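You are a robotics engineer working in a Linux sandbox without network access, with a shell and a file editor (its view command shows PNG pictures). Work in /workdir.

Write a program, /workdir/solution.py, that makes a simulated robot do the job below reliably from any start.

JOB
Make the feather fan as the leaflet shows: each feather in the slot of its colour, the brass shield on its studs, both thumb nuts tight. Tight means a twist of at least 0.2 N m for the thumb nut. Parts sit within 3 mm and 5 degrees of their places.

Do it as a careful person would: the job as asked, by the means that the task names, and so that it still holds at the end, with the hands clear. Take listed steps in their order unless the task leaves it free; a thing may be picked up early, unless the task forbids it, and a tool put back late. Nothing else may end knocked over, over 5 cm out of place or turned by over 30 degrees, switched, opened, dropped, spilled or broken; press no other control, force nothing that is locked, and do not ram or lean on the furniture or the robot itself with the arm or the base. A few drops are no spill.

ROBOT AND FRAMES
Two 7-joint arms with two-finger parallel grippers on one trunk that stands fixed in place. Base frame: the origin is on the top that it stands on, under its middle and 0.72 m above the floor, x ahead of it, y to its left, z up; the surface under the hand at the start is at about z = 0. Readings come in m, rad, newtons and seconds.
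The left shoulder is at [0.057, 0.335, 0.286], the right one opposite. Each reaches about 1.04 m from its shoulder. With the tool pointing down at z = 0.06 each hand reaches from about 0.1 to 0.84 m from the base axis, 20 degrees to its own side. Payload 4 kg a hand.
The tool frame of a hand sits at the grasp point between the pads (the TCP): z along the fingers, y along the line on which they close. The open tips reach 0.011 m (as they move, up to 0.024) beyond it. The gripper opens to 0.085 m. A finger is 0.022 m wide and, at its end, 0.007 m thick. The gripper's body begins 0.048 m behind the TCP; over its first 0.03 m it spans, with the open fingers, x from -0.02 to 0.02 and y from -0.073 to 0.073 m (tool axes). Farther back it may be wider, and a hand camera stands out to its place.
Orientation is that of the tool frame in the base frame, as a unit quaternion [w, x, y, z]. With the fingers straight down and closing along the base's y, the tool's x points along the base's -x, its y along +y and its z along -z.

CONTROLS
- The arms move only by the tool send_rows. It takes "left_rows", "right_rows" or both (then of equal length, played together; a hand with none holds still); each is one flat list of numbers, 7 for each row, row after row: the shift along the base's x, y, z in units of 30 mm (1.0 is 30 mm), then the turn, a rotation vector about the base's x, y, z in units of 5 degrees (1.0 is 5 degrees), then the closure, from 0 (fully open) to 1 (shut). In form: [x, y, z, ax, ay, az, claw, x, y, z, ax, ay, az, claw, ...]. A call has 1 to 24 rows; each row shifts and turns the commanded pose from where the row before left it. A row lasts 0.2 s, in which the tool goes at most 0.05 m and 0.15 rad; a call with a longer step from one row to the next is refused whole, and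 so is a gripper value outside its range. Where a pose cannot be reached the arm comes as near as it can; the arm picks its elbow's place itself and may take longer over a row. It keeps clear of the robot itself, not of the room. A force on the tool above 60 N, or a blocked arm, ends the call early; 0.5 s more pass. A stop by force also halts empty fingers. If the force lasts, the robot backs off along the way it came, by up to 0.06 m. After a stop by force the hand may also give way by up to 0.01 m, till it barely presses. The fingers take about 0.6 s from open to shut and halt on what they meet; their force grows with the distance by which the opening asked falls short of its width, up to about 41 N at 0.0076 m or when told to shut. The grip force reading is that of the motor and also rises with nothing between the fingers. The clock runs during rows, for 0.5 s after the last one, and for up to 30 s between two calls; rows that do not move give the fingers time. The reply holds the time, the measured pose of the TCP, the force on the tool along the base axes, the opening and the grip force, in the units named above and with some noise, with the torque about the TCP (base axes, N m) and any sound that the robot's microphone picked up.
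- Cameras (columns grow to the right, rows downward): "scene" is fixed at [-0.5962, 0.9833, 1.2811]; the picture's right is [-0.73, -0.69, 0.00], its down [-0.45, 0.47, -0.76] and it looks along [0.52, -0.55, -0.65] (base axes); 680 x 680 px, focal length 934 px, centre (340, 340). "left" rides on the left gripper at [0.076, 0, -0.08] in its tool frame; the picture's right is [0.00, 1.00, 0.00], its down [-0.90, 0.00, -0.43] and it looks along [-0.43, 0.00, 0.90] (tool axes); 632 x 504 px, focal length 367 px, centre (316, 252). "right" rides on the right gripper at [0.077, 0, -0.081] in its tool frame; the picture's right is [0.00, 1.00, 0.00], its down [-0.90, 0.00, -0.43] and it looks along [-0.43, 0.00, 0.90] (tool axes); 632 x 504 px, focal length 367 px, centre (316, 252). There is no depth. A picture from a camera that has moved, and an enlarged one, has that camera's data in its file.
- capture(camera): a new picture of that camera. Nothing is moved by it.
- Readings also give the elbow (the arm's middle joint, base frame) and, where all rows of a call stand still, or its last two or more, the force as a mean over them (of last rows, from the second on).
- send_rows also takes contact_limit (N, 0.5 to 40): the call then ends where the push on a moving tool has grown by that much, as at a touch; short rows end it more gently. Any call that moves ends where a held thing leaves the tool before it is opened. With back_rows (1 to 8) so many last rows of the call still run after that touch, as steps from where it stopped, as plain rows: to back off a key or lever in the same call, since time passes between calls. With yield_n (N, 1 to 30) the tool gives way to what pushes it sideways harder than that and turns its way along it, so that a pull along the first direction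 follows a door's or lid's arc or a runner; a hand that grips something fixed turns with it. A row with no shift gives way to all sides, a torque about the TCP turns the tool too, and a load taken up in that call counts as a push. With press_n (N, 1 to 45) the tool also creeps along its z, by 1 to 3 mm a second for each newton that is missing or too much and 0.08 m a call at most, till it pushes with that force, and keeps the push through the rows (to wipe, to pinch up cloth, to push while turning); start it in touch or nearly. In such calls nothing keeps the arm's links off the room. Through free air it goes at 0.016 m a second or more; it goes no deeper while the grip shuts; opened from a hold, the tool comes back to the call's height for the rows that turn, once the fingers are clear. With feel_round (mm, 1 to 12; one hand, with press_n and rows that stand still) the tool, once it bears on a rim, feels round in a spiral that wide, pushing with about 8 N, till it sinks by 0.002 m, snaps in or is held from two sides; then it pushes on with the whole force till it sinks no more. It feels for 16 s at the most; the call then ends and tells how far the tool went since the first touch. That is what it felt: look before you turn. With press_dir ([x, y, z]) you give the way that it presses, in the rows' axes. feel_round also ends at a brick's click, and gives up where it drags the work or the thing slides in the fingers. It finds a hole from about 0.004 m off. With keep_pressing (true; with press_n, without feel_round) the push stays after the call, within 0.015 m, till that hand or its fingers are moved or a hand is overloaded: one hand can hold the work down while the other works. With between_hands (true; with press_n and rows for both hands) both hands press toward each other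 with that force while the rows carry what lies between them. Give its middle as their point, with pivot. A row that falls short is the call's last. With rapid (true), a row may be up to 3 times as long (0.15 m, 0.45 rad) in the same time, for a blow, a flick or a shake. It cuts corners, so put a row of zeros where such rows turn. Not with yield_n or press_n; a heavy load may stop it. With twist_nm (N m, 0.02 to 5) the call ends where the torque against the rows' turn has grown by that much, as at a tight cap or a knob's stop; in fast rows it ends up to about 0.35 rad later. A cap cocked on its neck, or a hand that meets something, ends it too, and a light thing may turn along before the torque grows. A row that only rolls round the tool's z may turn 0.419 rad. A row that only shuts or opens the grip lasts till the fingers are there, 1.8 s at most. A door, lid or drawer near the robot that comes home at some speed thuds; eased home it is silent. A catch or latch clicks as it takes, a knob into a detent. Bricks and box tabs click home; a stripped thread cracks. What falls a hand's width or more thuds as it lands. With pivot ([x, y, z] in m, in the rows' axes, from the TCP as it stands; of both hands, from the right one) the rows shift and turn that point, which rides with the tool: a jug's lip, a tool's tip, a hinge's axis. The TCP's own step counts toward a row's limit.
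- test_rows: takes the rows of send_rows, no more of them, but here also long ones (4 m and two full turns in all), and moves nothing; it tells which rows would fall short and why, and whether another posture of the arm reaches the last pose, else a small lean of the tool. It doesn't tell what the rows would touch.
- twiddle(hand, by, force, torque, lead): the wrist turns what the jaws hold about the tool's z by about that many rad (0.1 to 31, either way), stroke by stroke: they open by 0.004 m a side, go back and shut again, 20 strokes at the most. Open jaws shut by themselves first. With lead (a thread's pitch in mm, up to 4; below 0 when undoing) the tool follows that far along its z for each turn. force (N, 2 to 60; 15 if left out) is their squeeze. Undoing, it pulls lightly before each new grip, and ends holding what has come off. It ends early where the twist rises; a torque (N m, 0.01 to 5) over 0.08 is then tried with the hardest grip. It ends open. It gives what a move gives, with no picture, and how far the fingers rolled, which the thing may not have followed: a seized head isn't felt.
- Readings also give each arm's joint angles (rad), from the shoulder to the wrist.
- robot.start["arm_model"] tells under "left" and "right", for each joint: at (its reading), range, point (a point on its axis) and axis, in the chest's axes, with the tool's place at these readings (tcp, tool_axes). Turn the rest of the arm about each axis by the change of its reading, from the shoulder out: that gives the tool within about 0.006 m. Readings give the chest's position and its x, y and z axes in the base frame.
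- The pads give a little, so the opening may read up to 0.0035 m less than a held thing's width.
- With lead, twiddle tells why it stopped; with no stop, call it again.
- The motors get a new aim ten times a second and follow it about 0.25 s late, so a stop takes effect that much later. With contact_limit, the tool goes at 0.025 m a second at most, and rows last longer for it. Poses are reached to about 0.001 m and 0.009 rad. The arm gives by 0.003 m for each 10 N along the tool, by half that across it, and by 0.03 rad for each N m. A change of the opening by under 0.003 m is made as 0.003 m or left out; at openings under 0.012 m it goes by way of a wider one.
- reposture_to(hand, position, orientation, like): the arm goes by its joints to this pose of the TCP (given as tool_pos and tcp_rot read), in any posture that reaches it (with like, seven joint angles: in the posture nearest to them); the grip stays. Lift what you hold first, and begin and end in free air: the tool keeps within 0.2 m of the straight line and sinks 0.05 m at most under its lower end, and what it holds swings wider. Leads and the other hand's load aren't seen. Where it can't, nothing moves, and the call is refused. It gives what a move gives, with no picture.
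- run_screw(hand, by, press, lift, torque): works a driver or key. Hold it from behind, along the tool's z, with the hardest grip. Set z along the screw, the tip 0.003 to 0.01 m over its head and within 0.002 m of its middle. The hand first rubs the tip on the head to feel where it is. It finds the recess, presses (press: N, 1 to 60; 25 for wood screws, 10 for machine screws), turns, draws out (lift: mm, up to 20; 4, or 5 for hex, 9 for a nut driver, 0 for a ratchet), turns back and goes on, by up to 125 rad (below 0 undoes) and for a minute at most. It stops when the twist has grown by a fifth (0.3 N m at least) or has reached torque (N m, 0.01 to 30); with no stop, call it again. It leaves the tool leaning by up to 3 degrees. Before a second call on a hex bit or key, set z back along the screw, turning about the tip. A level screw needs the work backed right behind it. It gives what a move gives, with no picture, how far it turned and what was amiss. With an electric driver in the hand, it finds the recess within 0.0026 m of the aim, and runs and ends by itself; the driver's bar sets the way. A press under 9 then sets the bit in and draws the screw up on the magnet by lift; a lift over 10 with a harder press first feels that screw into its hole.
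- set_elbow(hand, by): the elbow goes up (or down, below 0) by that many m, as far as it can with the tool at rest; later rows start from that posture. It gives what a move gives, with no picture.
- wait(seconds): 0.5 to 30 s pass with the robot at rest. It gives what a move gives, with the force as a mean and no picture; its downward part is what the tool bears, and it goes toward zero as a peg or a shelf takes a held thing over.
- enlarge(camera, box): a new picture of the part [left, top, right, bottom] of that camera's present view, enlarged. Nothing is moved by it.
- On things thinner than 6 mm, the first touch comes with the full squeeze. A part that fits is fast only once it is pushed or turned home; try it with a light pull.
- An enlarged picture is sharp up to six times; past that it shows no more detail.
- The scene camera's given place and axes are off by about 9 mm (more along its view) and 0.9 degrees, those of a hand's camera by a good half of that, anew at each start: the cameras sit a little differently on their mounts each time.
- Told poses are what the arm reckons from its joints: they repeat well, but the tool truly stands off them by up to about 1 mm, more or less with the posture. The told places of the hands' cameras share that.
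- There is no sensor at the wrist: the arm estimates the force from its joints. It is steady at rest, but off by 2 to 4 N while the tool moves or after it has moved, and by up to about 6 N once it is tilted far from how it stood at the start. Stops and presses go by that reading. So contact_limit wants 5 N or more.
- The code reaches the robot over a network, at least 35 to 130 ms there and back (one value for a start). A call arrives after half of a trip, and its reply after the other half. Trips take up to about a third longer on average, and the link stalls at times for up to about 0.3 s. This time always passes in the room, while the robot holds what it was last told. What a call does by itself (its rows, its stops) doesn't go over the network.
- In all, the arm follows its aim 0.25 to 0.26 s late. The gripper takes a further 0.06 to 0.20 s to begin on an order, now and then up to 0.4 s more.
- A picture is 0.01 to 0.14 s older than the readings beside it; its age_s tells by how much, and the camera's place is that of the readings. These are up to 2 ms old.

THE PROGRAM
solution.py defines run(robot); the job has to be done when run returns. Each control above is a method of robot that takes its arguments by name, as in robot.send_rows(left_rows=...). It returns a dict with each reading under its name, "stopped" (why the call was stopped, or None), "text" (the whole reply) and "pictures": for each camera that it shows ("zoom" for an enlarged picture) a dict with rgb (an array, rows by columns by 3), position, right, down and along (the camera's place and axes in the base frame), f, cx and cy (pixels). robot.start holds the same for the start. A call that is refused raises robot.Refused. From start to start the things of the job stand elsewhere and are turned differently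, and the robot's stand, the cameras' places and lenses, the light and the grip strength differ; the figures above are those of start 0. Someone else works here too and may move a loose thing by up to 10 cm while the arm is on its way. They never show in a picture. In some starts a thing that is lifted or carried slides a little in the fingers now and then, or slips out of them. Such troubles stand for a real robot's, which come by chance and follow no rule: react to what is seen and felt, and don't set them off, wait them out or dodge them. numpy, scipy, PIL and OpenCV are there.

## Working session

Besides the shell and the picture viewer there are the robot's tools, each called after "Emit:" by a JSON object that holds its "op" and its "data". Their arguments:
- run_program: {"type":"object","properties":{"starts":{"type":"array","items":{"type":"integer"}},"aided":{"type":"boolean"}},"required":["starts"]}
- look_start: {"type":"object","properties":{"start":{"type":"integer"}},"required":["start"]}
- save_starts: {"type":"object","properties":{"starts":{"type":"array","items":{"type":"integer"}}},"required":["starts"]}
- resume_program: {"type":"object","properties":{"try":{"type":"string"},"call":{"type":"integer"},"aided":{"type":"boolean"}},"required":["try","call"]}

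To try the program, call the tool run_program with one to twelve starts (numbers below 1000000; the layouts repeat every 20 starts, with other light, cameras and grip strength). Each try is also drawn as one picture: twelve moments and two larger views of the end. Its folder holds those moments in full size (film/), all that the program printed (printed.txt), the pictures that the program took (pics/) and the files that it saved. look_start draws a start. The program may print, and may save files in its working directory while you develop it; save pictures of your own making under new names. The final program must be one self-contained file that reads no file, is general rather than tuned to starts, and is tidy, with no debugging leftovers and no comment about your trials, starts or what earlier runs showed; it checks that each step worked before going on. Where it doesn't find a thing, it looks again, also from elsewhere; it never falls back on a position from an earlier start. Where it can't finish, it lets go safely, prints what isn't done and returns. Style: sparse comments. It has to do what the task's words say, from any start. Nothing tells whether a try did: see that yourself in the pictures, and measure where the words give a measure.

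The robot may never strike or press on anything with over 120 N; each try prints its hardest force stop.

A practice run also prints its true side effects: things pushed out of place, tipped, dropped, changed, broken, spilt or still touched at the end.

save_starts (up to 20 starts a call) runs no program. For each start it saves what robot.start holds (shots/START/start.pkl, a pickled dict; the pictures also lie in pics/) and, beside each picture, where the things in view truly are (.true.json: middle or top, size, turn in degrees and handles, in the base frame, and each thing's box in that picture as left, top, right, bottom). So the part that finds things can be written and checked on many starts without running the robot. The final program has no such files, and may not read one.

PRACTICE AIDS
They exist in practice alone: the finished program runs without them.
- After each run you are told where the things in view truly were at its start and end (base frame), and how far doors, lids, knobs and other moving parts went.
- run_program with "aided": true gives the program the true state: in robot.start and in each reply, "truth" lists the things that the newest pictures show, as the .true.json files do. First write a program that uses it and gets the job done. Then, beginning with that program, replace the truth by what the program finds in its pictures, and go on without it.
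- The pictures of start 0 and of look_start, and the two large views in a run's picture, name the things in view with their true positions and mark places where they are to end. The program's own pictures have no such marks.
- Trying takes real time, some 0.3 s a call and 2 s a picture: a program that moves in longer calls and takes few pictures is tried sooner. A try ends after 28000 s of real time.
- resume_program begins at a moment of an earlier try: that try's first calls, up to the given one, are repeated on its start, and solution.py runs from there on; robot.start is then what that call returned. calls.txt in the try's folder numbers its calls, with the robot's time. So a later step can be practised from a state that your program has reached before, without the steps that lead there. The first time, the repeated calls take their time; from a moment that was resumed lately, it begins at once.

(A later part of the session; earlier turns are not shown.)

```bash
cd /workdir/dev; cat v2.py j0.py
```

```text
# ---- how the parts look

def fingers(opening):
    return [Solid(box(*b)) for b in hand_boxes(opening)[:10] + [-.0007, .0007]]


def vane_edge(colour, margin=0.):
    t, half = np.array([(0, 2.5), (.25, 10), (.4, 14), (.55, 16.2), (.67, 16.6), (.8, 15), (.9, 12), (.97, 8), (1, 3)]).T
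    return np.array([[0, side * (h / 1000 + margin), z] for side in (-1, 1)
                     for h, z in zip(half, .028 + t * (LENGTH[colour] - .028))])


def feather_probes(colour):
    edge, outside = vane_edge(colour), vane_edge(colour, .006)
    collar = np.linspace((0, 0, .007), (0, 0, .022), 3)
    return [(np.vstack([collar[:1], edge[[1, 10, 2, 11, 3, 12, 4, 13, 6, 15]] * [1, .55, 1]]), colour, .6), (collar, colour, .4),
            (np.r_[outside[1:8:2], outside[10:17:2], [[0, 0, LENGTH[colour] + .007]]], colour, -.5),
            (np.r_[ring(.012, .012, 4), ring(.012, .03, 4)][1::2], colour, -.3), (-collar[:2], 'white', .2)]


DOTS = [mark(on_arch(x - .007, angle, .0752), lathe((.0032, 0)), colour) for x, row in ROWS for angle, colour in row.items()]
DOT_CENTRES = np.array([dot.points.mean(0) for dot in DOTS])
MOUTH = box((-.0032, .0032), (-.0042, .0042), [0])
ARCH_MARKS = DOTS + [mark(on_arch(x, angle), MOUTH, 'dark') for x, row in ROWS for angle in row]
FOOT_PROBES = [(np.array([m.points.mean(0) for m in ARCH_MARKS if m.paint == paint]), paint, weight)
               for paint, weight in dict(green=.2, blue=.2, yellow=.2, red=.2, dark=.2).items()]
FOOT_PROBES += [(points + [.014, 0, 0], paint, -weight) for points, paint, weight in FOOT_PROBES]
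HOLE_MARKS = [mark(np.eye(4), MOUTH, None), mark(np.eye(4), box((-.0128, .0128), (-.021, .021), [0]), 'wood')]

STUD_LOOK = [Solid(lathe((.003, 0), (.003, .015), (.0023, .016)) + stud, 'brass') for stud in STUDS]

TANG_FACES = facets(np.vstack([box((-.00253, .00253), (-.00353, .00353), (.0039 - TANG, .003)),
                               box((-.0011, .0011), (-.0019, .0019), [-TANG])]), 'grey')
COLLAR = {c: Solid(lathe((.004, .0024), (.006, .0045), (.006, .0255), (.0028, .03)), c) for c in LENGTH}
VANE = {c: Solid(np.vstack([vane_edge(c) + side * .0004 * X for side in (-1, 1)]), c) for c in LENGTH}


def feather_look(colour):
    return TANG_FACES + [COLLAR[colour], COLLAR[colour], VANE[colour]]


SHIELD_LOOK = [Solid(box((-.0197, .032), (-.082, .082), (0, .0025)), 'brass'),
               Solid([[x, .0463 * np.cos(a), .0026 + .0463 * np.sin(a)] for x in (.029, .032)
                      for a in np.linspace(0, np.pi, 17)], 'brass'),
               Solid(lathe((.009, .009), (.009, .019), (.0063, .022)), 'brass')]
SHIELD_LOOK += [mark(shift(-.006, y, .0025), lathe((.0037, 0)), None) for y in STUDS[:, 1]]
SHIELD_PROBES = [(box((-.015, .005, .024), (-.077, -.04, .04, .077), [.0025]), 'brass', 1),
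                 (box([-.026], (-.07, -.03, .03, .07), [0]), 'brass', -.3), (box([.039], (-.07, .07), [0]), 'brass', -.2),
                 (box((-.01, .02), (-.089, .089), [0]), 'brass', -.3), (box([-.006], STUDS[:, 1], [.002]), 'brass', -.2)]
NUT_LOOK = [Solid(lathe((.0123, 0), (.0128, -.001), (.0128, -.008), (.0123, -.009)), 'brass'),
            mark(np.eye(4), lathe((.0123, 0)), 'brass'), mark(np.eye(4), lathe((.0033, 0)), 'dark')]
NUT_PROBES = [(ring(.008), 'brass', .7), (np.zeros((1, 3)), 'dark', .3), (ring(.021, -.004), 'brass', -.6)]
YAWS = [turn(Z, a) for a in range(0, 360, 4)]


def find_foot(pictures, area):
    blue = FOOT_PROBES[1][0][0]
    poses = spread_out(spots(pictures, 'blue', .008, area, [blue[2]], 600, .002), YAWS, blue)
    return search(pictures, FOOT_PROBES, poses, (1.5, 1.5, 1.5, 0, 0, 2), 1)


def find_standing(pictures, area, colour):
    probes = [(np.linspace((0, 0, .008), (0, 0, .024), 3), colour, .7), (ring(.0095), 'wood', .3), (ring(.012, .02), colour, -.4)]
    poses = spread_out(spots(pictures, colour, .012, area, [RACK + .018], 3000, .002), [np.eye(4)], .018 * Z)
    return search(pictures, probes, poses, (1, 1, 0, 0, 0, 0), 4)


def find_feather(pictures, area, colour):
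    turns = [yaw @ turn(Y, lean) @ turn(Z, roll) for yaw in YAWS[::2]
             for lean, roll in ((55, 0), (75, 0), (90, 0), (110, 0), (75, 90), (95, 90))]
    places = spots(pictures, colour, .025, area, BOARD + np.array([.003, .025, .05, .08]), 600, .005)
    poses = spread_out(places, turns, .65 * LENGTH[colour] * Z)
    return search(pictures, feather_probes(colour), poses[poses[:, 2, 3] > 0], (3, 3, 4, 3, 4, 10), 4)


def find_shield(pictures, area):
    places = spots(pictures, 'brass', .04, area, BOARD + np.array([.0025, .0105, .025]), 2000, .006)
    return search(pictures, SHIELD_PROBES, spread_out(places, YAWS, np.array([0, .04, .0025])), (3, 3, 2, 2, 2, 2), 2)


def find_nuts(pictures, area):
    places = spots(pictures, 'brass', .022, area, NUT_HEIGHT + np.array([0, BOARD, MARBLE]), 6000, .0025)
    return search(pictures, NUT_PROBES, spread_out(places, [np.eye(4)], .008 * X), (1, 1, 1, 0, 0, 0), 4)


Brass = namedtuple('Brass', 'name shape look find width rest')
SHIELD = Brass('shield', SHIELD_SHAPE, SHIELD_LOOK, find_shield, .018, shift(z=.001))
NUT = Brass('thumb nut', NUT_SHAPE, NUT_LOOK, find_nuts, .0254, shift(z=NUT_HEIGHT + .001))


def viewpoint(target, heading, tilt, distance):
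    return shift(*target) @ pointing(heading, tilt) @ frame(CAMERA[:3, :3]) @ shift(z=-distance) @ inv(CAMERA)


def around(point, reach):
    return point[:2] - reach, point[:2] + reach


class Cameras:
    """The hands' cameras; mount is how far each truly sits off its told place."""

    def __init__(self, rig):
        self.rig, self.mount, self.cast = rig, dict.fromkeys(HANDS, np.eye(4)), {}

    def take(self, hand, at, size, masks=10):
        robot, tool = self.rig.robot, self.rig.pose(hand)
        lens = robot.start['pictures'][hand]
        whole, local = np.array(lens['rgb'].shape[1::-1]), apply(inv(tool @ CAMERA @ self.mount[hand]), at)
        half = whole / 2 * max(lens['f'] * size / abs(local[2]) / whole[0], 1 / 6)
        if half[0] < .45 * whole[0]:
            middle = np.clip(lens['f'] * local[:2] / local[2] + [lens['cx'], lens['cy']], half, whole - half)
            reply = robot.enlarge(camera=hand, box=np.r_[middle - half, middle + half].astype(int).tolist())
        else:
            reply = robot.capture(camera=hand)
        data, = reply['pictures'].values()
        if hand not in self.cast:
            self.cast[hand] = colour_cast(data['rgb'])
        return Picture(data, hand, self.mount[hand], self.cast[hand]).hide(fingers(self.rig.opening(hand))[:masks], tool)

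    def calibrate(self, hand, sightings, foot):
        """Fits the camera's mount and the foot's place to pictures of the coloured dots from several sides."""
        moved = lambda v: foot @ nudge([*v[6:8], 0, 0, 0, v[8]])

        def errors(v):
            for picture, _ in sightings:
                picture.pose = picture.told @ nudge(v)
            off = [(picture.project(apply(moved(v), DOT_CENTRES)) - dots) / picture.f for picture, dots in sightings]
            return np.r_[250 * np.ravel(off), 30 * v[:3], 20 * v[3:6]]

        best = least_squares(errors, np.zeros(9), x_scale=.01)
        if len(sightings) < 3 or best.fun.std() > .5:
            raise Mishap(f'the {hand} camera has no good views of the foot')
        self.mount[hand] = nudge(best.x)
        return moved(best.x)


# ---- the order of the moves

class Planner:
    """Finds which feather goes where next, with which hand and grasp. The feathers keep the way they face;
    one that no hand can carry straight to its slot rests in an empty rack hole and is taken anew."""

    def __init__(self, rig, fixed, parked):
        self.rig, self.parked, self.large = rig, parked, fixed[fixed[:, 3] > .02]
        self.fixed = np.vstack([fixed] + [rig.body(h, parked[h])[:6] for h in HANDS])
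        self.gap, self.reach = cache(self.gap), cache(self.reach)

    def gap(self, socket, grasp, opening, other, colour):
        off, over, home, back = feather_path(socket.pose, feather_grasp(*grasp))
        if other is None:
            world = self.fixed
        elif other is socket:
            vane = placed(socket.pose, FEATHER[colour][FEATHER[colour][:, 2] > .04])
            return hand_gap(home, .0116, vane, BOARD)[0] + .001
        elif norm(other.pose[:3, 3] - socket.pose[:3, 3]) > .25:
            return 1
        else:
            world = placed(other.feather_pose(), FEATHER[colour])
        return min(hand_gap([home, back, off], opening, world, BOARD).min(),
                   hand_gap([over, (over + home) / 2], .012, world, BOARD).min())

    def reach(self, socket, grasp, hand):
        world = np.vstack([self.large, self.rig.body(OTHER[hand], self.parked[OTHER[hand]])])
        return self.rig.postures(hand, feather_path(socket.pose, feather_grasp(*grasp)), world)[1].max(initial=0)

    def best_grasp(self, source, target, filled):
        others = [(None, None)] + [(s, c) for s, c in filled.items() if s is not source]
        best = np.inf, None
        for rank, grasp in enumerate(GRASPS):
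            if rank * .01 > best[0]:
                break
            gap = self.gap(source, grasp, 0, source, filled[source])
            for socket, opening in ((source, GRASP_OPENING), (target, RELEASE_OPENING)):
                for other, colour in others:
                    if gap > -.002:
                        gap = min(gap, self.gap(socket, grasp, opening, other, colour))
            for hand in HANDS:
                grade = min(1, (gap + .002) / .004)
                for socket in (source, target):
                    if grade > 0:
                        grade = min(grade, self.reach(socket, grasp, hand))
                if grade > 0:
                    best = min(best, (rank * .01 + 8 * (1 - grade) ** 2, (hand, grasp)))
        return best

    def plan(self, holes, row, slots):
        order = count()
        heap, seen = [(0, 0, 0, {s: s.holds for s in holes + slots if s.holds}, [], ())], set()
        while heap:
            guess, _, cost, filled, moves, legs = heappop(heap)
            if len(legs) > 1:
                source, target = legs[:2]
                extra, way = self.best_grasp(source, target, filled)
                if way:
                    filled = {target if s is source else s: colour for s, colour in filled.items()}
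                    heappush(heap, (guess + extra, -next(order), cost + extra, filled, moves + [legs[:2] + way], legs[1:]))
            elif frozenset(filled.items()) not in seen:
                seen.add(frozenset(filled.items()))
                empty = [s for s in row if s not in filled]
                if not empty:
                    return moves
                for source, slot in product(holes, empty):
                    if filled.get(source) == slot.colour:
                        for legs in [(source, slot)] + [(source, rest, slot) for rest in holes if rest not in filled]:
                            paid = cost + len(legs) - 1
                            heappush(heap, (paid + 1.1 * len(empty), -next(order), paid, filled, moves, legs))
        raise Mishap('no way to bring the remaining feathers to their slots')
```

```bash
cd /workdir/dev; cat j1.py
```

```text
# ---- the job

WORKPLACE = np.array([[.1, -.55], [.55, .55]])
OVERVIEWS = [(np.array([.33, y, 0]), .15) for y in (-.27, .27)]
PARKING = {hand: shift(.34, .52 * SIDE[hand], .34) @ pointing(-90 * SIDE[hand], 25) for hand in HANDS}
TRIAL_OFFSETS = .001 * np.array([(0, 0), (0, 0), (0, 0), (-2, 0), (2, 0), (0, -2), (0, 2), (-4, 0), (4, 0)])


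def level(T, height):
    return shift(*T[:2, 3], height) @ turn(Z, np.degrees(np.arctan2(T[1, 0], T[0, 0])))


class Job:
    def __init__(self, robot):
        self.rig = Rig(robot)
        self.cameras = Cameras(self.rig)
        self.rows = [[Socket(on_arch(x, angle), colour, angle) for angle, colour in row.items()] for x, row in ROWS]
        self.slots, self.holes = sum(self.rows, []), []
        self.foot, self.surveyed = np.eye(4), False
        self.loose, self.fitted = {SHIELD.name: [], NUT.name: []}, []
        self.hand = self.bound_for = self.stud = self.last_place = None
        self.parked = {}
        for hand in HANDS:
            q, grade = self.rig.postures(hand, [PARKING[hand]], self.fixed())
            elbow = self.rig.arms[hand].forward(q)[1][:, 3, 2]
            self.parked[hand] = q[np.argmax(3 * grade + 2 * elbow - .1 * np.abs(q[:, [0, 2]]).sum(1))]

    # -- room to move

    def fixed(self):
        """All but the feathers. A ramp stands for whatever lies beyond the parts, a slab for what is not yet seen."""
        far = max(s.pose[0, 3] for s in self.holes + self.slots) + .15 if self.surveyed else WORKPLACE[1, 0]
        ramp = [rod((far + .17 * t, -.6, .265 * t), (far + .17 * t, .6, .265 * t), .025, 36) for t in np.linspace(0, 1, 10)]
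        if not self.surveyed:
            return np.vstack([MAST, slab((.2, far), WORKPLACE[:, 1], .19, .04)] + ramp)
        parts = [(self.foot, FOOT_SHAPE)] + [(hole.pose, RACK_SHAPE) for hole in self.holes]
        parts += [(T, kind.shape) for kind in (SHIELD, NUT) for T in self.loose[kind.name]]
        parts += [(T, kind.shape) for kind, T in self.fitted]
        return np.vstack([MAST] + ramp + [placed(T, shape) for T, shape in parts])

    def standing(self):
        return [s for s in self.holes + self.slots if s.holds]

    def world(self):
        return np.vstack([self.fixed()] + [placed(s.feather_pose(), FEATHER[s.holds]) for s in self.standing()])

    def grade(self, hand, path, opening, world, floor=BOARD):
        """1 if the hand can follow the path with room to spare, 0 if not at all."""
        bodies = {h: self.rig.body(h, self.parked[h]) for h in HANDS}
        near = np.vstack([world] + [body[:6] for body in bodies.values()])
        room = (hand_gap(path, opening, near, floor).min() + .002) / .004
        if room <= 0:
            return 0
        large = np.vstack([world[world[:, 3] > .02], bodies[OTHER[hand]]])
        return min(room, self.rig.postures(hand, path, large)[1].max(initial=0))

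    def park(self, hand):
        if norm(self.rig.pose(hand) - PARKING[hand]) > .05:
            self.rig.travel(hand, [PARKING[hand]], self.world())

    def go(self, hand, path, opening=None, then=None):
        self.park(OTHER[hand])
        self.hand = hand
        if opening:
            self.rig.open(hand, opening)
        self.rig.travel(hand, path, self.world(), then)

    # -- looking

    def look(self, hand, at, size):
        picture = self.cameras.take(hand, at, size)
        for socket in self.standing():
            picture.hide([COLLAR[socket.holds], VANE[socket.holds]], socket.feather_pose())
        return picture

    def views(self, hand, places, size):
        for target, *view in places:
            try:
                self.go(hand, [viewpoint(target, *view)])
            except Mishap:
                continue
            yield self.look(hand, target, size)

    def look_over(self, centre, reach):
        """Pictures of the table round a point, from above and aslant."""
        places = [(centre + side * reach * Y, 0, -22, .36) for side in (-1, 1)]
        places += [(centre, heading, 0, .38) for heading in (0, -60, 60, -120, 120)]
        return list(islice(self.views(HANDS[int(centre[1] < 0)], places, 1), 3))

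    def searches(self):
        """Pictures from ever other places, beginning where the last part was handled."""
        first = [] if self.last_place is None else [(np.r_[np.clip(self.last_place[:2], *WORKPLACE), 0], .08)]
        for centre, reach in first + OVERVIEWS:
            pictures = self.look_over(centre, reach)
            if pictures:
                yield pictures, around(centre, .2 + reach)

    def sight_dots(self, picture, area):
        fits = [align([picture], DOTS, T, (1.5, 1.5, 4, 1, 1, 1), T @ shift(*DOT_CENTRES.mean(0)))
                for score, T in find_foot([picture], area) if score > .4]
        return fits[0] if fits else (None, 0)

    def move_foot(self, pose):
        for slot in self.slots:
            slot.pose = pose @ inv(self.foot) @ slot.pose
        self.foot = pose

    def follow_foot(self):
        centre = self.foot[:3, 3]
        for picture in islice(self.views(HANDS[int(centre[1] > 0)], [(centre, h, 0, .38) for h in (0, -45, 45)], .45), 1):
            pose, seen = self.sight_dots(picture, around(centre, .2))
            if seen > .35 and norm(apply(pose, DOT_CENTRES) - apply(self.foot, DOT_CENTRES), axis=1).max() > .005:
                self.move_foot(level(pose, 0))

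    def survey(self):
        self.holes = []
        pictures = [picture for centre, reach in OVERVIEWS for picture in self.look_over(centre, reach)]
        foot, seen = max([self.sight_dots(picture, WORKPLACE) for picture in pictures] + [(None, 0)], key=lambda fit: fit[1])
        if seen < .3:
            raise Mishap('the foot is not in sight')
        self.move_foot(level(foot, 0))
        for hand in HANDS:
            top, sightings = apply(self.foot, DOT_CENTRES.mean(0)), []
            places = [(top, *view, .27) for view in ((0, -22), (0, 12), (-50, 0), (50, 0), (-90, 0), (90, 0))]
            for picture in self.views(hand, places, .22):
                pose, seen = self.sight_dots(picture, around(top, .08))
                if seen > .3:
                    sightings.append((picture, picture.project(apply(pose, DOT_CENTRES))))
                if len(sightings) == 4:
                    break
            self.move_foot(self.cameras.calibrate(hand, sightings, self.foot))
        for picture in pictures:
            picture.pose = picture.told @ self.cameras.mount[picture.hand]
        for colour, n in Counter(slot.colour for slot in self.slots).items():
            self.holes += [Socket(T, holds=colour) for score, T in find_standing(pictures, WORKPLACE, colour)[:n] if score > .66]
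        if len(self.holes) < len(self.slots) / 2:
            raise Mishap('the racks are not in sight')
        places = np.array([hole.pose[:3, 3] for hole in self.holes])
        steps = places[np.argsort(norm(places[:, None] - places, axis=2))[:, 1]] - places
        across = np.median(steps * np.sign(steps @ self.foot[:3, 1])[:, None], 0)
        for hole in self.holes:
            hole.pose = hole.pose @ turn(Z, np.degrees(np.arctan2(-across[0], across[1])))
        for kind in (SHIELD, NUT):
            self.seek(kind, pictures, WORKPLACE)
        self.surveyed = True

    def refit(self, picture, look, spread, guesses=(np.eye(4),)):
        """Corrects where the hand's load sits between the fingers."""
        load, tool = self.rig.load[picture.hand], self.rig.pose(picture.hand)
        fits = [align([picture], look, tool @ load.pose @ guess, spread, tool @ PADS) for guess in guesses]
        pose, seen = max(fits, key=lambda fit: fit[1])
        load.pose = inv(tool) @ pose
        return seen

    def held(self, hand):
        return self.rig.pose(hand) @ self.rig.load[hand].pose

    # -- feathers

    def fill(self, row):
        while missing := Counter(slot.colour for slot in self.slots) - Counter(s.holds for s in self.standing()):
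            self.recover(next(iter(missing)))
        for source, target, hand, grasp in Planner(self.rig, self.fixed(), self.parked).plan(self.holes, row, self.slots):
            self.transfer(source, target, hand, feather_grasp(*grasp))

    def transfer(self, source, target, hand, grasp):
        colour, (off, over, home, back) = source.holds, feather_path(source.pose, grasp)
        self.go(hand, [off, back, home, over], GRASP_OPENING, feather_path(target.pose, grasp))
        source.holds, self.bound_for = None, target
        pose = self.sight_collar(hand, colour, source.pose, (1, 1, 4) if source.colour else (3, 3, .5))
        if not source.colour:
            source.pose = level(pose, RACK)
        self.draw(hand, colour, pose, grasp)
        self.deliver(hand, colour, target, grasp)

    def sight_collar(self, hand, colour, pose, spread):
        picture = self.look(hand, apply(pose, .015 * Z), .09)
        pose, seen = align([picture], [COLLAR[colour]], pose, (*spread, 0, 0, 0))
        if seen < .3:
            raise Mishap(f'the {colour} feather is not where it should be')
        return pose

    def seize_feather(self, hand, colour, pose):
        x, y, _ = pose[:3, :3].T @ self.rig.pose(hand)[:3, 2]
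        rest = shift(-.06, 0, .004) @ turn(Y, 75) @ shift(z=TANG) @ turn(Z, -np.degrees(np.arctan2(y, x)))
        self.rig.seize(hand, pose, FEATHER[colour], .0117, rest)

    def draw(self, hand, colour, pose, grasp):
        rig, (off, _, home, back) = self.rig, feather_path(pose, grasp)
        rig.open(hand, GRASP_OPENING)
        rig.glide(hand, back, home, step=.01)
        self.seize_feather(hand, colour, pose)
        try:
            rig.glide(hand, pose @ shift(z=.035) @ grasp, step=.008)
        except Mishap:
            rig.load[hand] = None
            rig.glide(hand, home, step=.003, contact_limit=6)
            raise
        rig.glide(hand, off, step=.012)

    def deliver(self, hand, colour, socket, grasp):
        rig = self.rig
        self.go(hand, feather_path(socket.pose, grasp))
        for _ in range(3):
            try:
                seat = self.insert(hand, colour, socket)
            except Mishap:
                rig.glide(hand, shift(*.05 * socket.pose[:3, 2]) @ rig.pose(hand), step=.008)
                raise
            rig.open(hand, RELEASE_OPENING)
            rig.glide(hand, rig.pose(hand) @ shift(z=-.028), feather_path(seat, grasp)[0], step=.008)
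            pose = self.sight_collar(hand, colour, Socket(seat, angle=socket.angle).feather_pose(), (.7, .7, 4))
            if (inv(seat) @ pose)[2, 3] < .002:
                socket.holds = colour
                return
            self.draw(hand, colour, pose, grasp)
        raise Mishap(f'the {colour} feather does not stay down')

    def insert(self, hand, colour, socket):
        rig, load, seat = self.rig, self.rig.load[hand], socket.pose
        look, play = TANG_FACES + 2 * [COLLAR[colour]], (1.5, .8, 1.5, .5, 3, .5)
        close_up = lambda: self.cameras.take(hand, apply(self.held(hand), -.003 * Z), .075, masks=2)
        height = lambda: (inv(seat) @ self.held(hand))[2, 3]
        picture, before = close_up(), load.pose
        if self.refit(picture, look, play) < .4:
            load.pose = before
            self.refit(picture, look, play, [shift(z=-slide) @ turn(Z, spin) for slide in (0, .005, .01) for spin in (0, -15, 15)])
        for x, y in TRIAL_OFFSETS:
            tool = lambda u: seat @ shift(x, y, u) @ inv(load.pose)
            rig.glide(hand, tool(TANG + .006), step=.012)
            self.refit(close_up(), look, play)
            seat = self.sight_socket(hand, colour, socket)
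            rig.glide(hand, tool(TANG + .003))
            if rig.glide(hand, tool(TANG - .006), step=.0012, contact_limit=6):
                for push in (7, 18):
                    rig.glide(hand, tool(-.003), step=.003, contact_limit=push)
                    if height() < .002:
                        return seat
            else:
                # The tip rests on the wood, which fixes the one direction that the camera can't judge.
                pose = shift(*(TANG - .0005 - height()) * seat[:3, 2]) @ self.held(hand)
                across = unit(np.cross(rig.pose(hand)[:3, 1], seat[:3, 2]))
                tip = frame(np.c_[across, np.cross(seat[:3, 2], across), seat[:3, 2]], apply(pose, -TANG * Z))
                load.pose = inv(rig.pose(hand)) @ align([close_up()], look, pose, (3, .8, .6, .5, 4, .7), tip)[0]
            rig.glide(hand, shift(*(TANG + .005 - height()) * seat[:3, 2]) @ rig.pose(hand), step=.008)
        raise Mishap(f'the {colour} feather does not go in')

    def sight_socket(self, hand, colour, socket):
        picture = self.look(hand, socket.pose[:3, 3], .11)
        picture.hide(TANG_FACES + [COLLAR[colour], VANE[colour]], self.held(hand))
        marks, pose = (ARCH_MARKS, self.foot) if socket.colour else (HOLE_MARKS, socket.pose)
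        fit, seen = align([picture], marks, pose, (1.3, 1.3, .6, 0, 0, 0))
        if seen < .15:
            raise Mishap('the slot is not where it was')
        return fit @ inv(pose) @ socket.pose

    def recover(self, colour):
        """Finds a feather that is in none of the known places, and gets it into a hole or its slot."""
        for pictures, area in self.searches():
            empty = [s for s in self.holes + self.slots if not s.holds and s.colour in (None, colour)]
            for _, T in find_standing(pictures, area, colour):
                if all(norm(T[:3, 3] - hole.pose[:3, 3]) > .03 for hole in self.holes):
                    empty.append(Socket(frame(self.holes[0].pose[:3, :3], T[:3, 3])))
            upright = rate(pictures, feather_probes(colour), [socket.feather_pose() for socket in empty])
            lying = [(score, T) for score, T in find_feather(pictures, area, colour) if score > .5]
            if upright.max() > max([.45] + [score - .15 for score, _ in lying]):
                return self.adopt(empty[upright.argmax()], colour)
            for _, pose in lying[:2]:
                pose, seen = self.examine(colour, pose)
                if seen > .3:
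                    return self.pick_up(colour, pose)
        raise Mishap(f'a {colour} feather is not to be found')

    def adopt(self, socket, colour):
        socket.holds = colour
        if socket.colour:
            filled = {s: s.holds for s in self.standing()}
            way = Planner(self.rig, self.fixed(), self.parked).best_grasp(socket, socket, filled)[1]
            if way:
                self.transfer(socket, socket, way[0], feather_grasp(*way[1]))
        elif socket not in self.holes:
            self.holes.append(socket)

    def examine(self, colour, pose):
        middle = apply(pose, .05 * Z)
        places = [(middle, *view, .32) for view in ((0, -22), (-60, 5), (60, 5), (0, 10), (-120, 0), (120, 0))]
        pictures = list(islice(self.views(HANDS[int(middle[1] < 0)], places, .3), 3))
        if len(pictures) < 2:
            return pose, 0
        pose = search(pictures, feather_probes(colour), pose[None], (3, 3, 4, 3, 4, 15), 1)[0][1]
        for spread in ((3, 3, 3, 3, 3, 12), (1.5, 1.5, 1.5, 1.5, 1.5, 6)):
            pose, seen = align(pictures, feather_look(colour), pose, spread, pose @ shift(z=.03))
        return pose, seen

    def pick_up(self, colour, pose):
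        """Takes a lying feather to an empty socket or, if no grasp serves for both, to a better place to lie."""
        rig, world = self.rig, self.world()
        floor = BOARD if apply(pose, .015 * Z)[2] > BOARD + .002 else 0
        sockets = [hole for hole in self.holes if not hole.holds]
        sockets += [s for s in [self.bound_for] if s and s.colour == colour and not s.holds]
        approach = lambda T: [shift(z=.06) @ T @ shift(z=-.04), T @ shift(z=-.025), T]
        ways = []
        for tilt, heading, hand in product((30, 38, 45, 60, 90), range(0, 360, 15), HANDS):
            grasp = feather_grasp(heading, tilt, .005 / np.sin(np.radians(tilt)))
            if (pose @ grasp)[2, 2] < -.3 and (grade := self.grade(hand, approach(pose @ grasp), .018, world, floor)) > .1:
                ways.append((.3 * grade, hand, grasp, None, np.eye(4)))
                for socket, flip in product(sockets if tilt <= 45 else (), (np.eye(4), turn(Z, 180))):
                    both = min(grade, self.grade(hand, feather_path(socket.pose, flip @ grasp), RELEASE_OPENING, world))
                    ways.append((both + .3 * grade - .2 * bool(socket.colour), hand, grasp, socket, flip))
                    if both == grade:
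                        break
        if not ways:
            raise Mishap(f'the {colour} feather lies out of reach')
        _, hand, grasp, socket, flip = max(ways, key=lambda way: way[0] + .05 * rig.random.random())
        self.go(hand, approach(pose @ grasp), GRASP_OPENING)
        picture = self.look(hand, apply(pose, .02 * Z), .12)
        pose, _ = align([picture], feather_look(colour), pose, (1.5, 1.5, 1.5, 1, 1, 2), pose @ shift(z=.03))
        off, near, home = approach(pose @ grasp)
        rig.glide(hand, near, step=.01)
        if not rig.glide(hand, home, step=.002, contact_limit=5):
            rig.glide(hand, shift(z=.001) @ rig.pose(hand))
        self.seize_feather(hand, colour, pose @ inv(flip))
        rig.glide(hand, shift(z=.07) @ rig.pose(hand), step=.008)
        if socket:
            self.deliver(hand, colour, socket, flip @ grasp)
        else:
            self.let_go()

    # -- shield and nuts

    def seek(self, kind, pictures, area):
        for score, pose in kind.find(pictures, area):
            known = [(other, T) for other in (SHIELD, NUT) for T in self.loose[other.name]]
            known += [(other, T) for other, T in self.fitted if other is kind]
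            gaps = [ball_gap(pose[None, None, :3, 3], 0, placed(T, other.shape))[0] for other, T in known]
            if score > .76 and min(gaps, default=1) > .008:
                pose, seen = align(pictures, kind.look, pose, (2, 2, 2, 1, 1, 1))
                if seen > .3:
                    self.loose[kind.name].append(level(pose, pose[2, 3]) if kind is NUT else pose)

    def fetch(self, kind, grasps, placing):
        """Picks up a loose part with the hand and grasp that also suit the path placing(grasp)."""
        rig, known = self.rig, self.loose[kind.name]
        for pictures, area in () if known else self.searches():
            self.seek(kind, pictures, area)
            if known:
                break
        if not known:
            raise Mishap(f'a {kind.name} is not to be found')
        pose, world = known[0], self.world()
        inward = .06 * (self.foot[:2, 3] - pose[:2, 3]) / max(norm(self.foot[:2, 3] - pose[:2, 3]), .2)
        approach = lambda T: [shift(*inward, .09) @ T, shift(z=.03) @ T, T]
        floor = min(BOARD, (pose @ inv(kind.rest))[2, 3] + .002)
        ways = []
        for hand, grasp in product(HANDS, grasps):
            grade = self.grade(hand, approach(pose @ grasp), BRASS_OPENING, world, floor)
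            ways.append((grade and min(grade, self.grade(hand, placing(grasp), BRASS_OPENING, world)), hand, grasp))
        grade, hand, grasp = max(ways, key=lambda way: round(way[0], 1))
        if not grade:
            raise Mishap(f'the {kind.name} lies out of reach')
        self.go(hand, approach(pose @ grasp), .06, placing(grasp))
        known.pop(0)
        for leg, spread in ((1, (3, 3, 1, .5, .5, 2)), (2, (1.5, 1.5, .7, .5, .5, 1))):
            picture = self.look(hand, pose[:3, 3], .08 + 2 * np.abs(kind.shape[:, 1]).max())
            pose, seen = align([picture], kind.look, pose, spread)
            if seen < .3:
                raise Mishap(f'the {kind.name} is not where it was')
            rig.open(hand, (.06, BRASS_OPENING)[leg - 1])
            rig.glide(hand, approach(pose @ grasp)[leg], step=.005, contact_limit=10)
        rig.seize(hand, pose, kind.shape, kind.width, kind.rest)
        rig.glide(hand, *approach(pose @ grasp)[1::-1], step=.01)
        return hand, grasp

    def sight_studs(self, picture, kind, studs):
        picture.hide(kind.look, self.held(picture.hand))
        foot, seen = align([picture], studs, self.foot, (1.2, 1.2, .3, 0, 0, .3))
        return foot if seen > .25 else self.foot

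    def feel_round(self, hand):
        self.rig.send(hand, [np.zeros(6)] * 2, press_n=8, feel_round=4, press_dir=[0, 0, -1])

    def fit_shield(self):
        rig, seat = self.rig, self.foot @ SHIELD_SEAT
        placing = lambda grasp: [shift(z=z) @ seat @ grasp for z in (.06, .02, 0)]
        grasps = [shield_grasp(heading, tilt) for tilt in (8, 0, 16) for heading in (-15, 15, -30, 30, -45, 45, -75, 75)]
        hand, grasp = self.fetch(SHIELD, grasps, placing)
        self.go(hand, placing(grasp))
        load = rig.load[hand]
        for x, y in TRIAL_OFFSETS[1:7] / 2:
            tool = lambda z: seat @ shift(x, y, z) @ inv(load.pose)
            picture = self.look(hand, self.held(hand)[:3, 3], 1)
            for spread in ((2, .7, 2, 2, 5, 5), (1, .5, 1, 1, 2, 1)):
                self.refit(picture, SHIELD_LOOK, spread)
            seat = self.sight_studs(picture, SHIELD, STUD_LOOK) @ SHIELD_SEAT
            rig.glide(hand, tool(.022), step=.01)
            self.refit(self.look(hand, self.held(hand)[:3, 3], 1), SHIELD_LOOK, (1, .5, 1, 1, 2, 1))
            rig.glide(hand, tool(.02))
            if not rig.glide(hand, tool(.011), step=.001, contact_limit=6):
                self.feel_round(hand)
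            if self.held(hand)[2, 3] < STUD_TOP - .003:
                rig.glide(hand, shift(z=MARBLE - .002 - self.held(hand)[2, 3]) @ rig.pose(hand), step=.002, contact_limit=7)
            if self.held(hand)[2, 3] < MARBLE + .004:
                break
            rig.glide(hand, shift(z=MARBLE + .06 - self.held(hand)[2, 3]) @ rig.pose(hand), step=.008)
        else:
            raise Mishap('the shield does not go onto its studs')
        rig.open(hand, BRASS_OPENING)
        rig.glide(hand, shift(z=.05) @ rig.pose(hand), step=.01)
        pose, seen = align([self.look(hand, seat[:3, 3], 1)], SHIELD_LOOK, seat, (1, 1, 2.5, 1.5, 1.5, .7))
        if seen < .3 or norm(apply(pose, SHIELD_SHAPE[:, :3]) - apply(seat, SHIELD_SHAPE[:, :3]), axis=1).mean() > .003:
            raise Mishap('the shield does not lie flat on the foot')
        self.fitted.append((SHIELD, seat))

    def stroke(self, axis):
        """Tool poses: standing off a stud, then the start, the middle and the end of one turning stroke."""
        poses = [level(axis, NUT_SEAT + .001) @ nut_grasp(heading, .0075) for heading in (40, 0, -40)]
        return [shift(-.01, 0, .045) @ poses[0]] + poses

    def sight_nut(self, hand, axis):
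        """How far the nut on this stud still stands above the shield."""
        picture = self.look(hand, level(axis, NUT_SEAT)[:3, 3], .07)
        fits = [align([picture], NUT_LOOK, level(axis, NUT_SEAT + gap), (.5, .5, 2, 0, 0, 0)) for gap in (0, .003, .006)]
        pose, seen = max(fits, key=lambda fit: fit[1])
        if seen < .25:
            raise Mishap('the thumb nut is not on its stud')
        return pose[2, 3] - NUT_SEAT

    def start_nut(self, n):
        rig, axis = self.rig, self.foot @ shift(*STUDS[n])
        grasps = [nut_grasp(heading, .009) for heading in (30, -30, 60, -60, 0, 90, -90, 135, -135, 180)]
        hand, _ = self.fetch(NUT, grasps, lambda grasp: self.stroke(axis))
        load = rig.load[hand]
        self.go(hand, self.stroke(axis))
        for x, y in TRIAL_OFFSETS[1:7]:
            picture = self.look(hand, self.held(hand)[:3, 3] - .015 * Z, .1)
            self.refit(picture, NUT_LOOK, (2, .5, 2, .5, 4, 0))
            axis = self.sight_studs(picture, NUT, STUD_LOOK[n:n + 1]) @ shift(*STUDS[n])
            above = frame(self.held(hand)[:3, :3], axis[:3, 3] + (x, y, 0))
            rig.glide(hand, level(above, STUD_TOP + NUT_HEIGHT + .003) @ inv(load.pose), step=.01)
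            self.feel_round(hand)
            if self.held(hand)[2, 3] < STUD_TOP + NUT_HEIGHT - .004:
                break
            rig.glide(hand, self.stroke(axis)[0], step=.008)
        else:
            raise Mishap('the thumb nut does not go onto its stud')
        axis = frame(self.foot[:3, :3], self.held(hand)[:3, 3])
        rig.open(hand, .034)
        rig.glide(hand, shift(z=.015) @ rig.pose(hand), self.stroke(axis)[0], step=.01)
        if self.sight_nut(hand, axis) > .0095:
            raise Mishap('the thumb nut stays on top of its stud')
        self.fitted.append((NUT, level(axis, NUT_SEAT + .006)))
        self.stud = hand, axis

    def tighten(self):
        rig, (hand, axis) = self.rig, self.stud
        off, *stroke = path = self.stroke(axis)
        stops, before = 0, 1
        for _ in range(9):
            self.go(hand, path, .034)
            gap = self.sight_nut(hand, axis)
            if gap < .002 and (stops > 1 or gap > before - .0004):
                return
            stops, before = 0, gap
            rig.glide(hand, shift(z=.015) @ stroke[0], stroke[0], step=.01)
            for _ in range(8):
                stops = 0 if rig.glide(hand, *stroke[1:], opening=0, twist_nm=.45) else stops + 1
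                rig.glide(hand, stroke[0], opening=.034)
                if stops > 1:
                    break
            rig.glide(hand, shift(z=.015) @ stroke[0], off, step=.01)
        raise Mishap('the thumb nut does not come down tight')

    # -- when a step goes wrong

    def let_go(self):
        """Sets down what the working hand holds, and draws the hand back."""
        rig, hand = self.rig, self.hand
        if hand is None:
            return
        load = rig.load[hand]
        if load and load.width > .001:
            self.set_down(hand, load)
        self.last_place = rig.pose(hand)[:3, 3]
        rig.open(hand, max(rig.opening(hand) + .006, RELEASE_OPENING))
        if self.last_place[2] < .2:
            back = rig.pose(hand) @ shift(z=-.03)
            rig.glide(hand, back, shift(z=.03) @ back, step=.006, contact_limit=10)
        self.hand = None

    def set_down(self, hand, load):
        world = self.world()
        poses = np.array([shift(*self.foot[:2, 3] + (x, y), BOARD) @ turn(Z, yaw) @ load.rest
                          for yaw, x, y in product((180, 135, 225, 90, 270, 0), np.arange(-.06, .1, .04), np.arange(-.36, .37, .04))])
        lying = (load.shape[::3, :3] @ poses[:, :3, :3].transpose(0, 2, 1) + poses[:, None, :3, 3]) * [1, 1, 0] + .02 * Z
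        room = np.array([min(ball_gap(points[None], 0, world)[0], .05) for points in lying]) - np.linspace(0, .02, len(poses))
        for pose in poses[np.argsort(-room - .004 * self.rig.random.random(len(room)))[:80]]:
            path = [shift(z=z) @ pose @ inv(load.pose) for z in (.08, 0)]
            if self.grade(hand, path, load.width + .006, world) > .6:
                self.go(hand, path)
                self.rig.glide(hand, path[1], step=.004, contact_limit=6)
                return
        raise Mishap('there is no room to set the part down')

    def persist(self, step, *arguments):
        for attempt in range(6):
            try:
                if attempt:
                    self.let_go()
                    if self.surveyed:
                        self.follow_foot()
                step(*arguments)
                return True
            except (Mishap, self.rig.robot.Refused) as mishap:
                print(mishap)
        return False

    def withdraw(self):
        self.let_go()
        for hand in HANDS:
            self.park(hand)


def run(robot):
    job = Job(robot)
    steps = [('finding the parts', job.survey),
             ('the long feathers', job.fill, job.rows[0]),
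             ('the short feathers', job.fill, job.rows[1]),
             ('the shield', job.fit_shield),
             ('putting on the first thumb nut', job.start_nut, 0),
             ('tightening the first thumb nut', job.tighten),
             ('putting on the second thumb nut', job.start_nut, 1),
             ('tightening the second thumb nut', job.tighten)]
    while steps and job.persist(*steps[0][1:]):
        steps.pop(0)
    job.persist(job.withdraw)
    print('Not done: ' + ', '.join(step[0] for step in steps) if steps else 'The fan is finished.')
```

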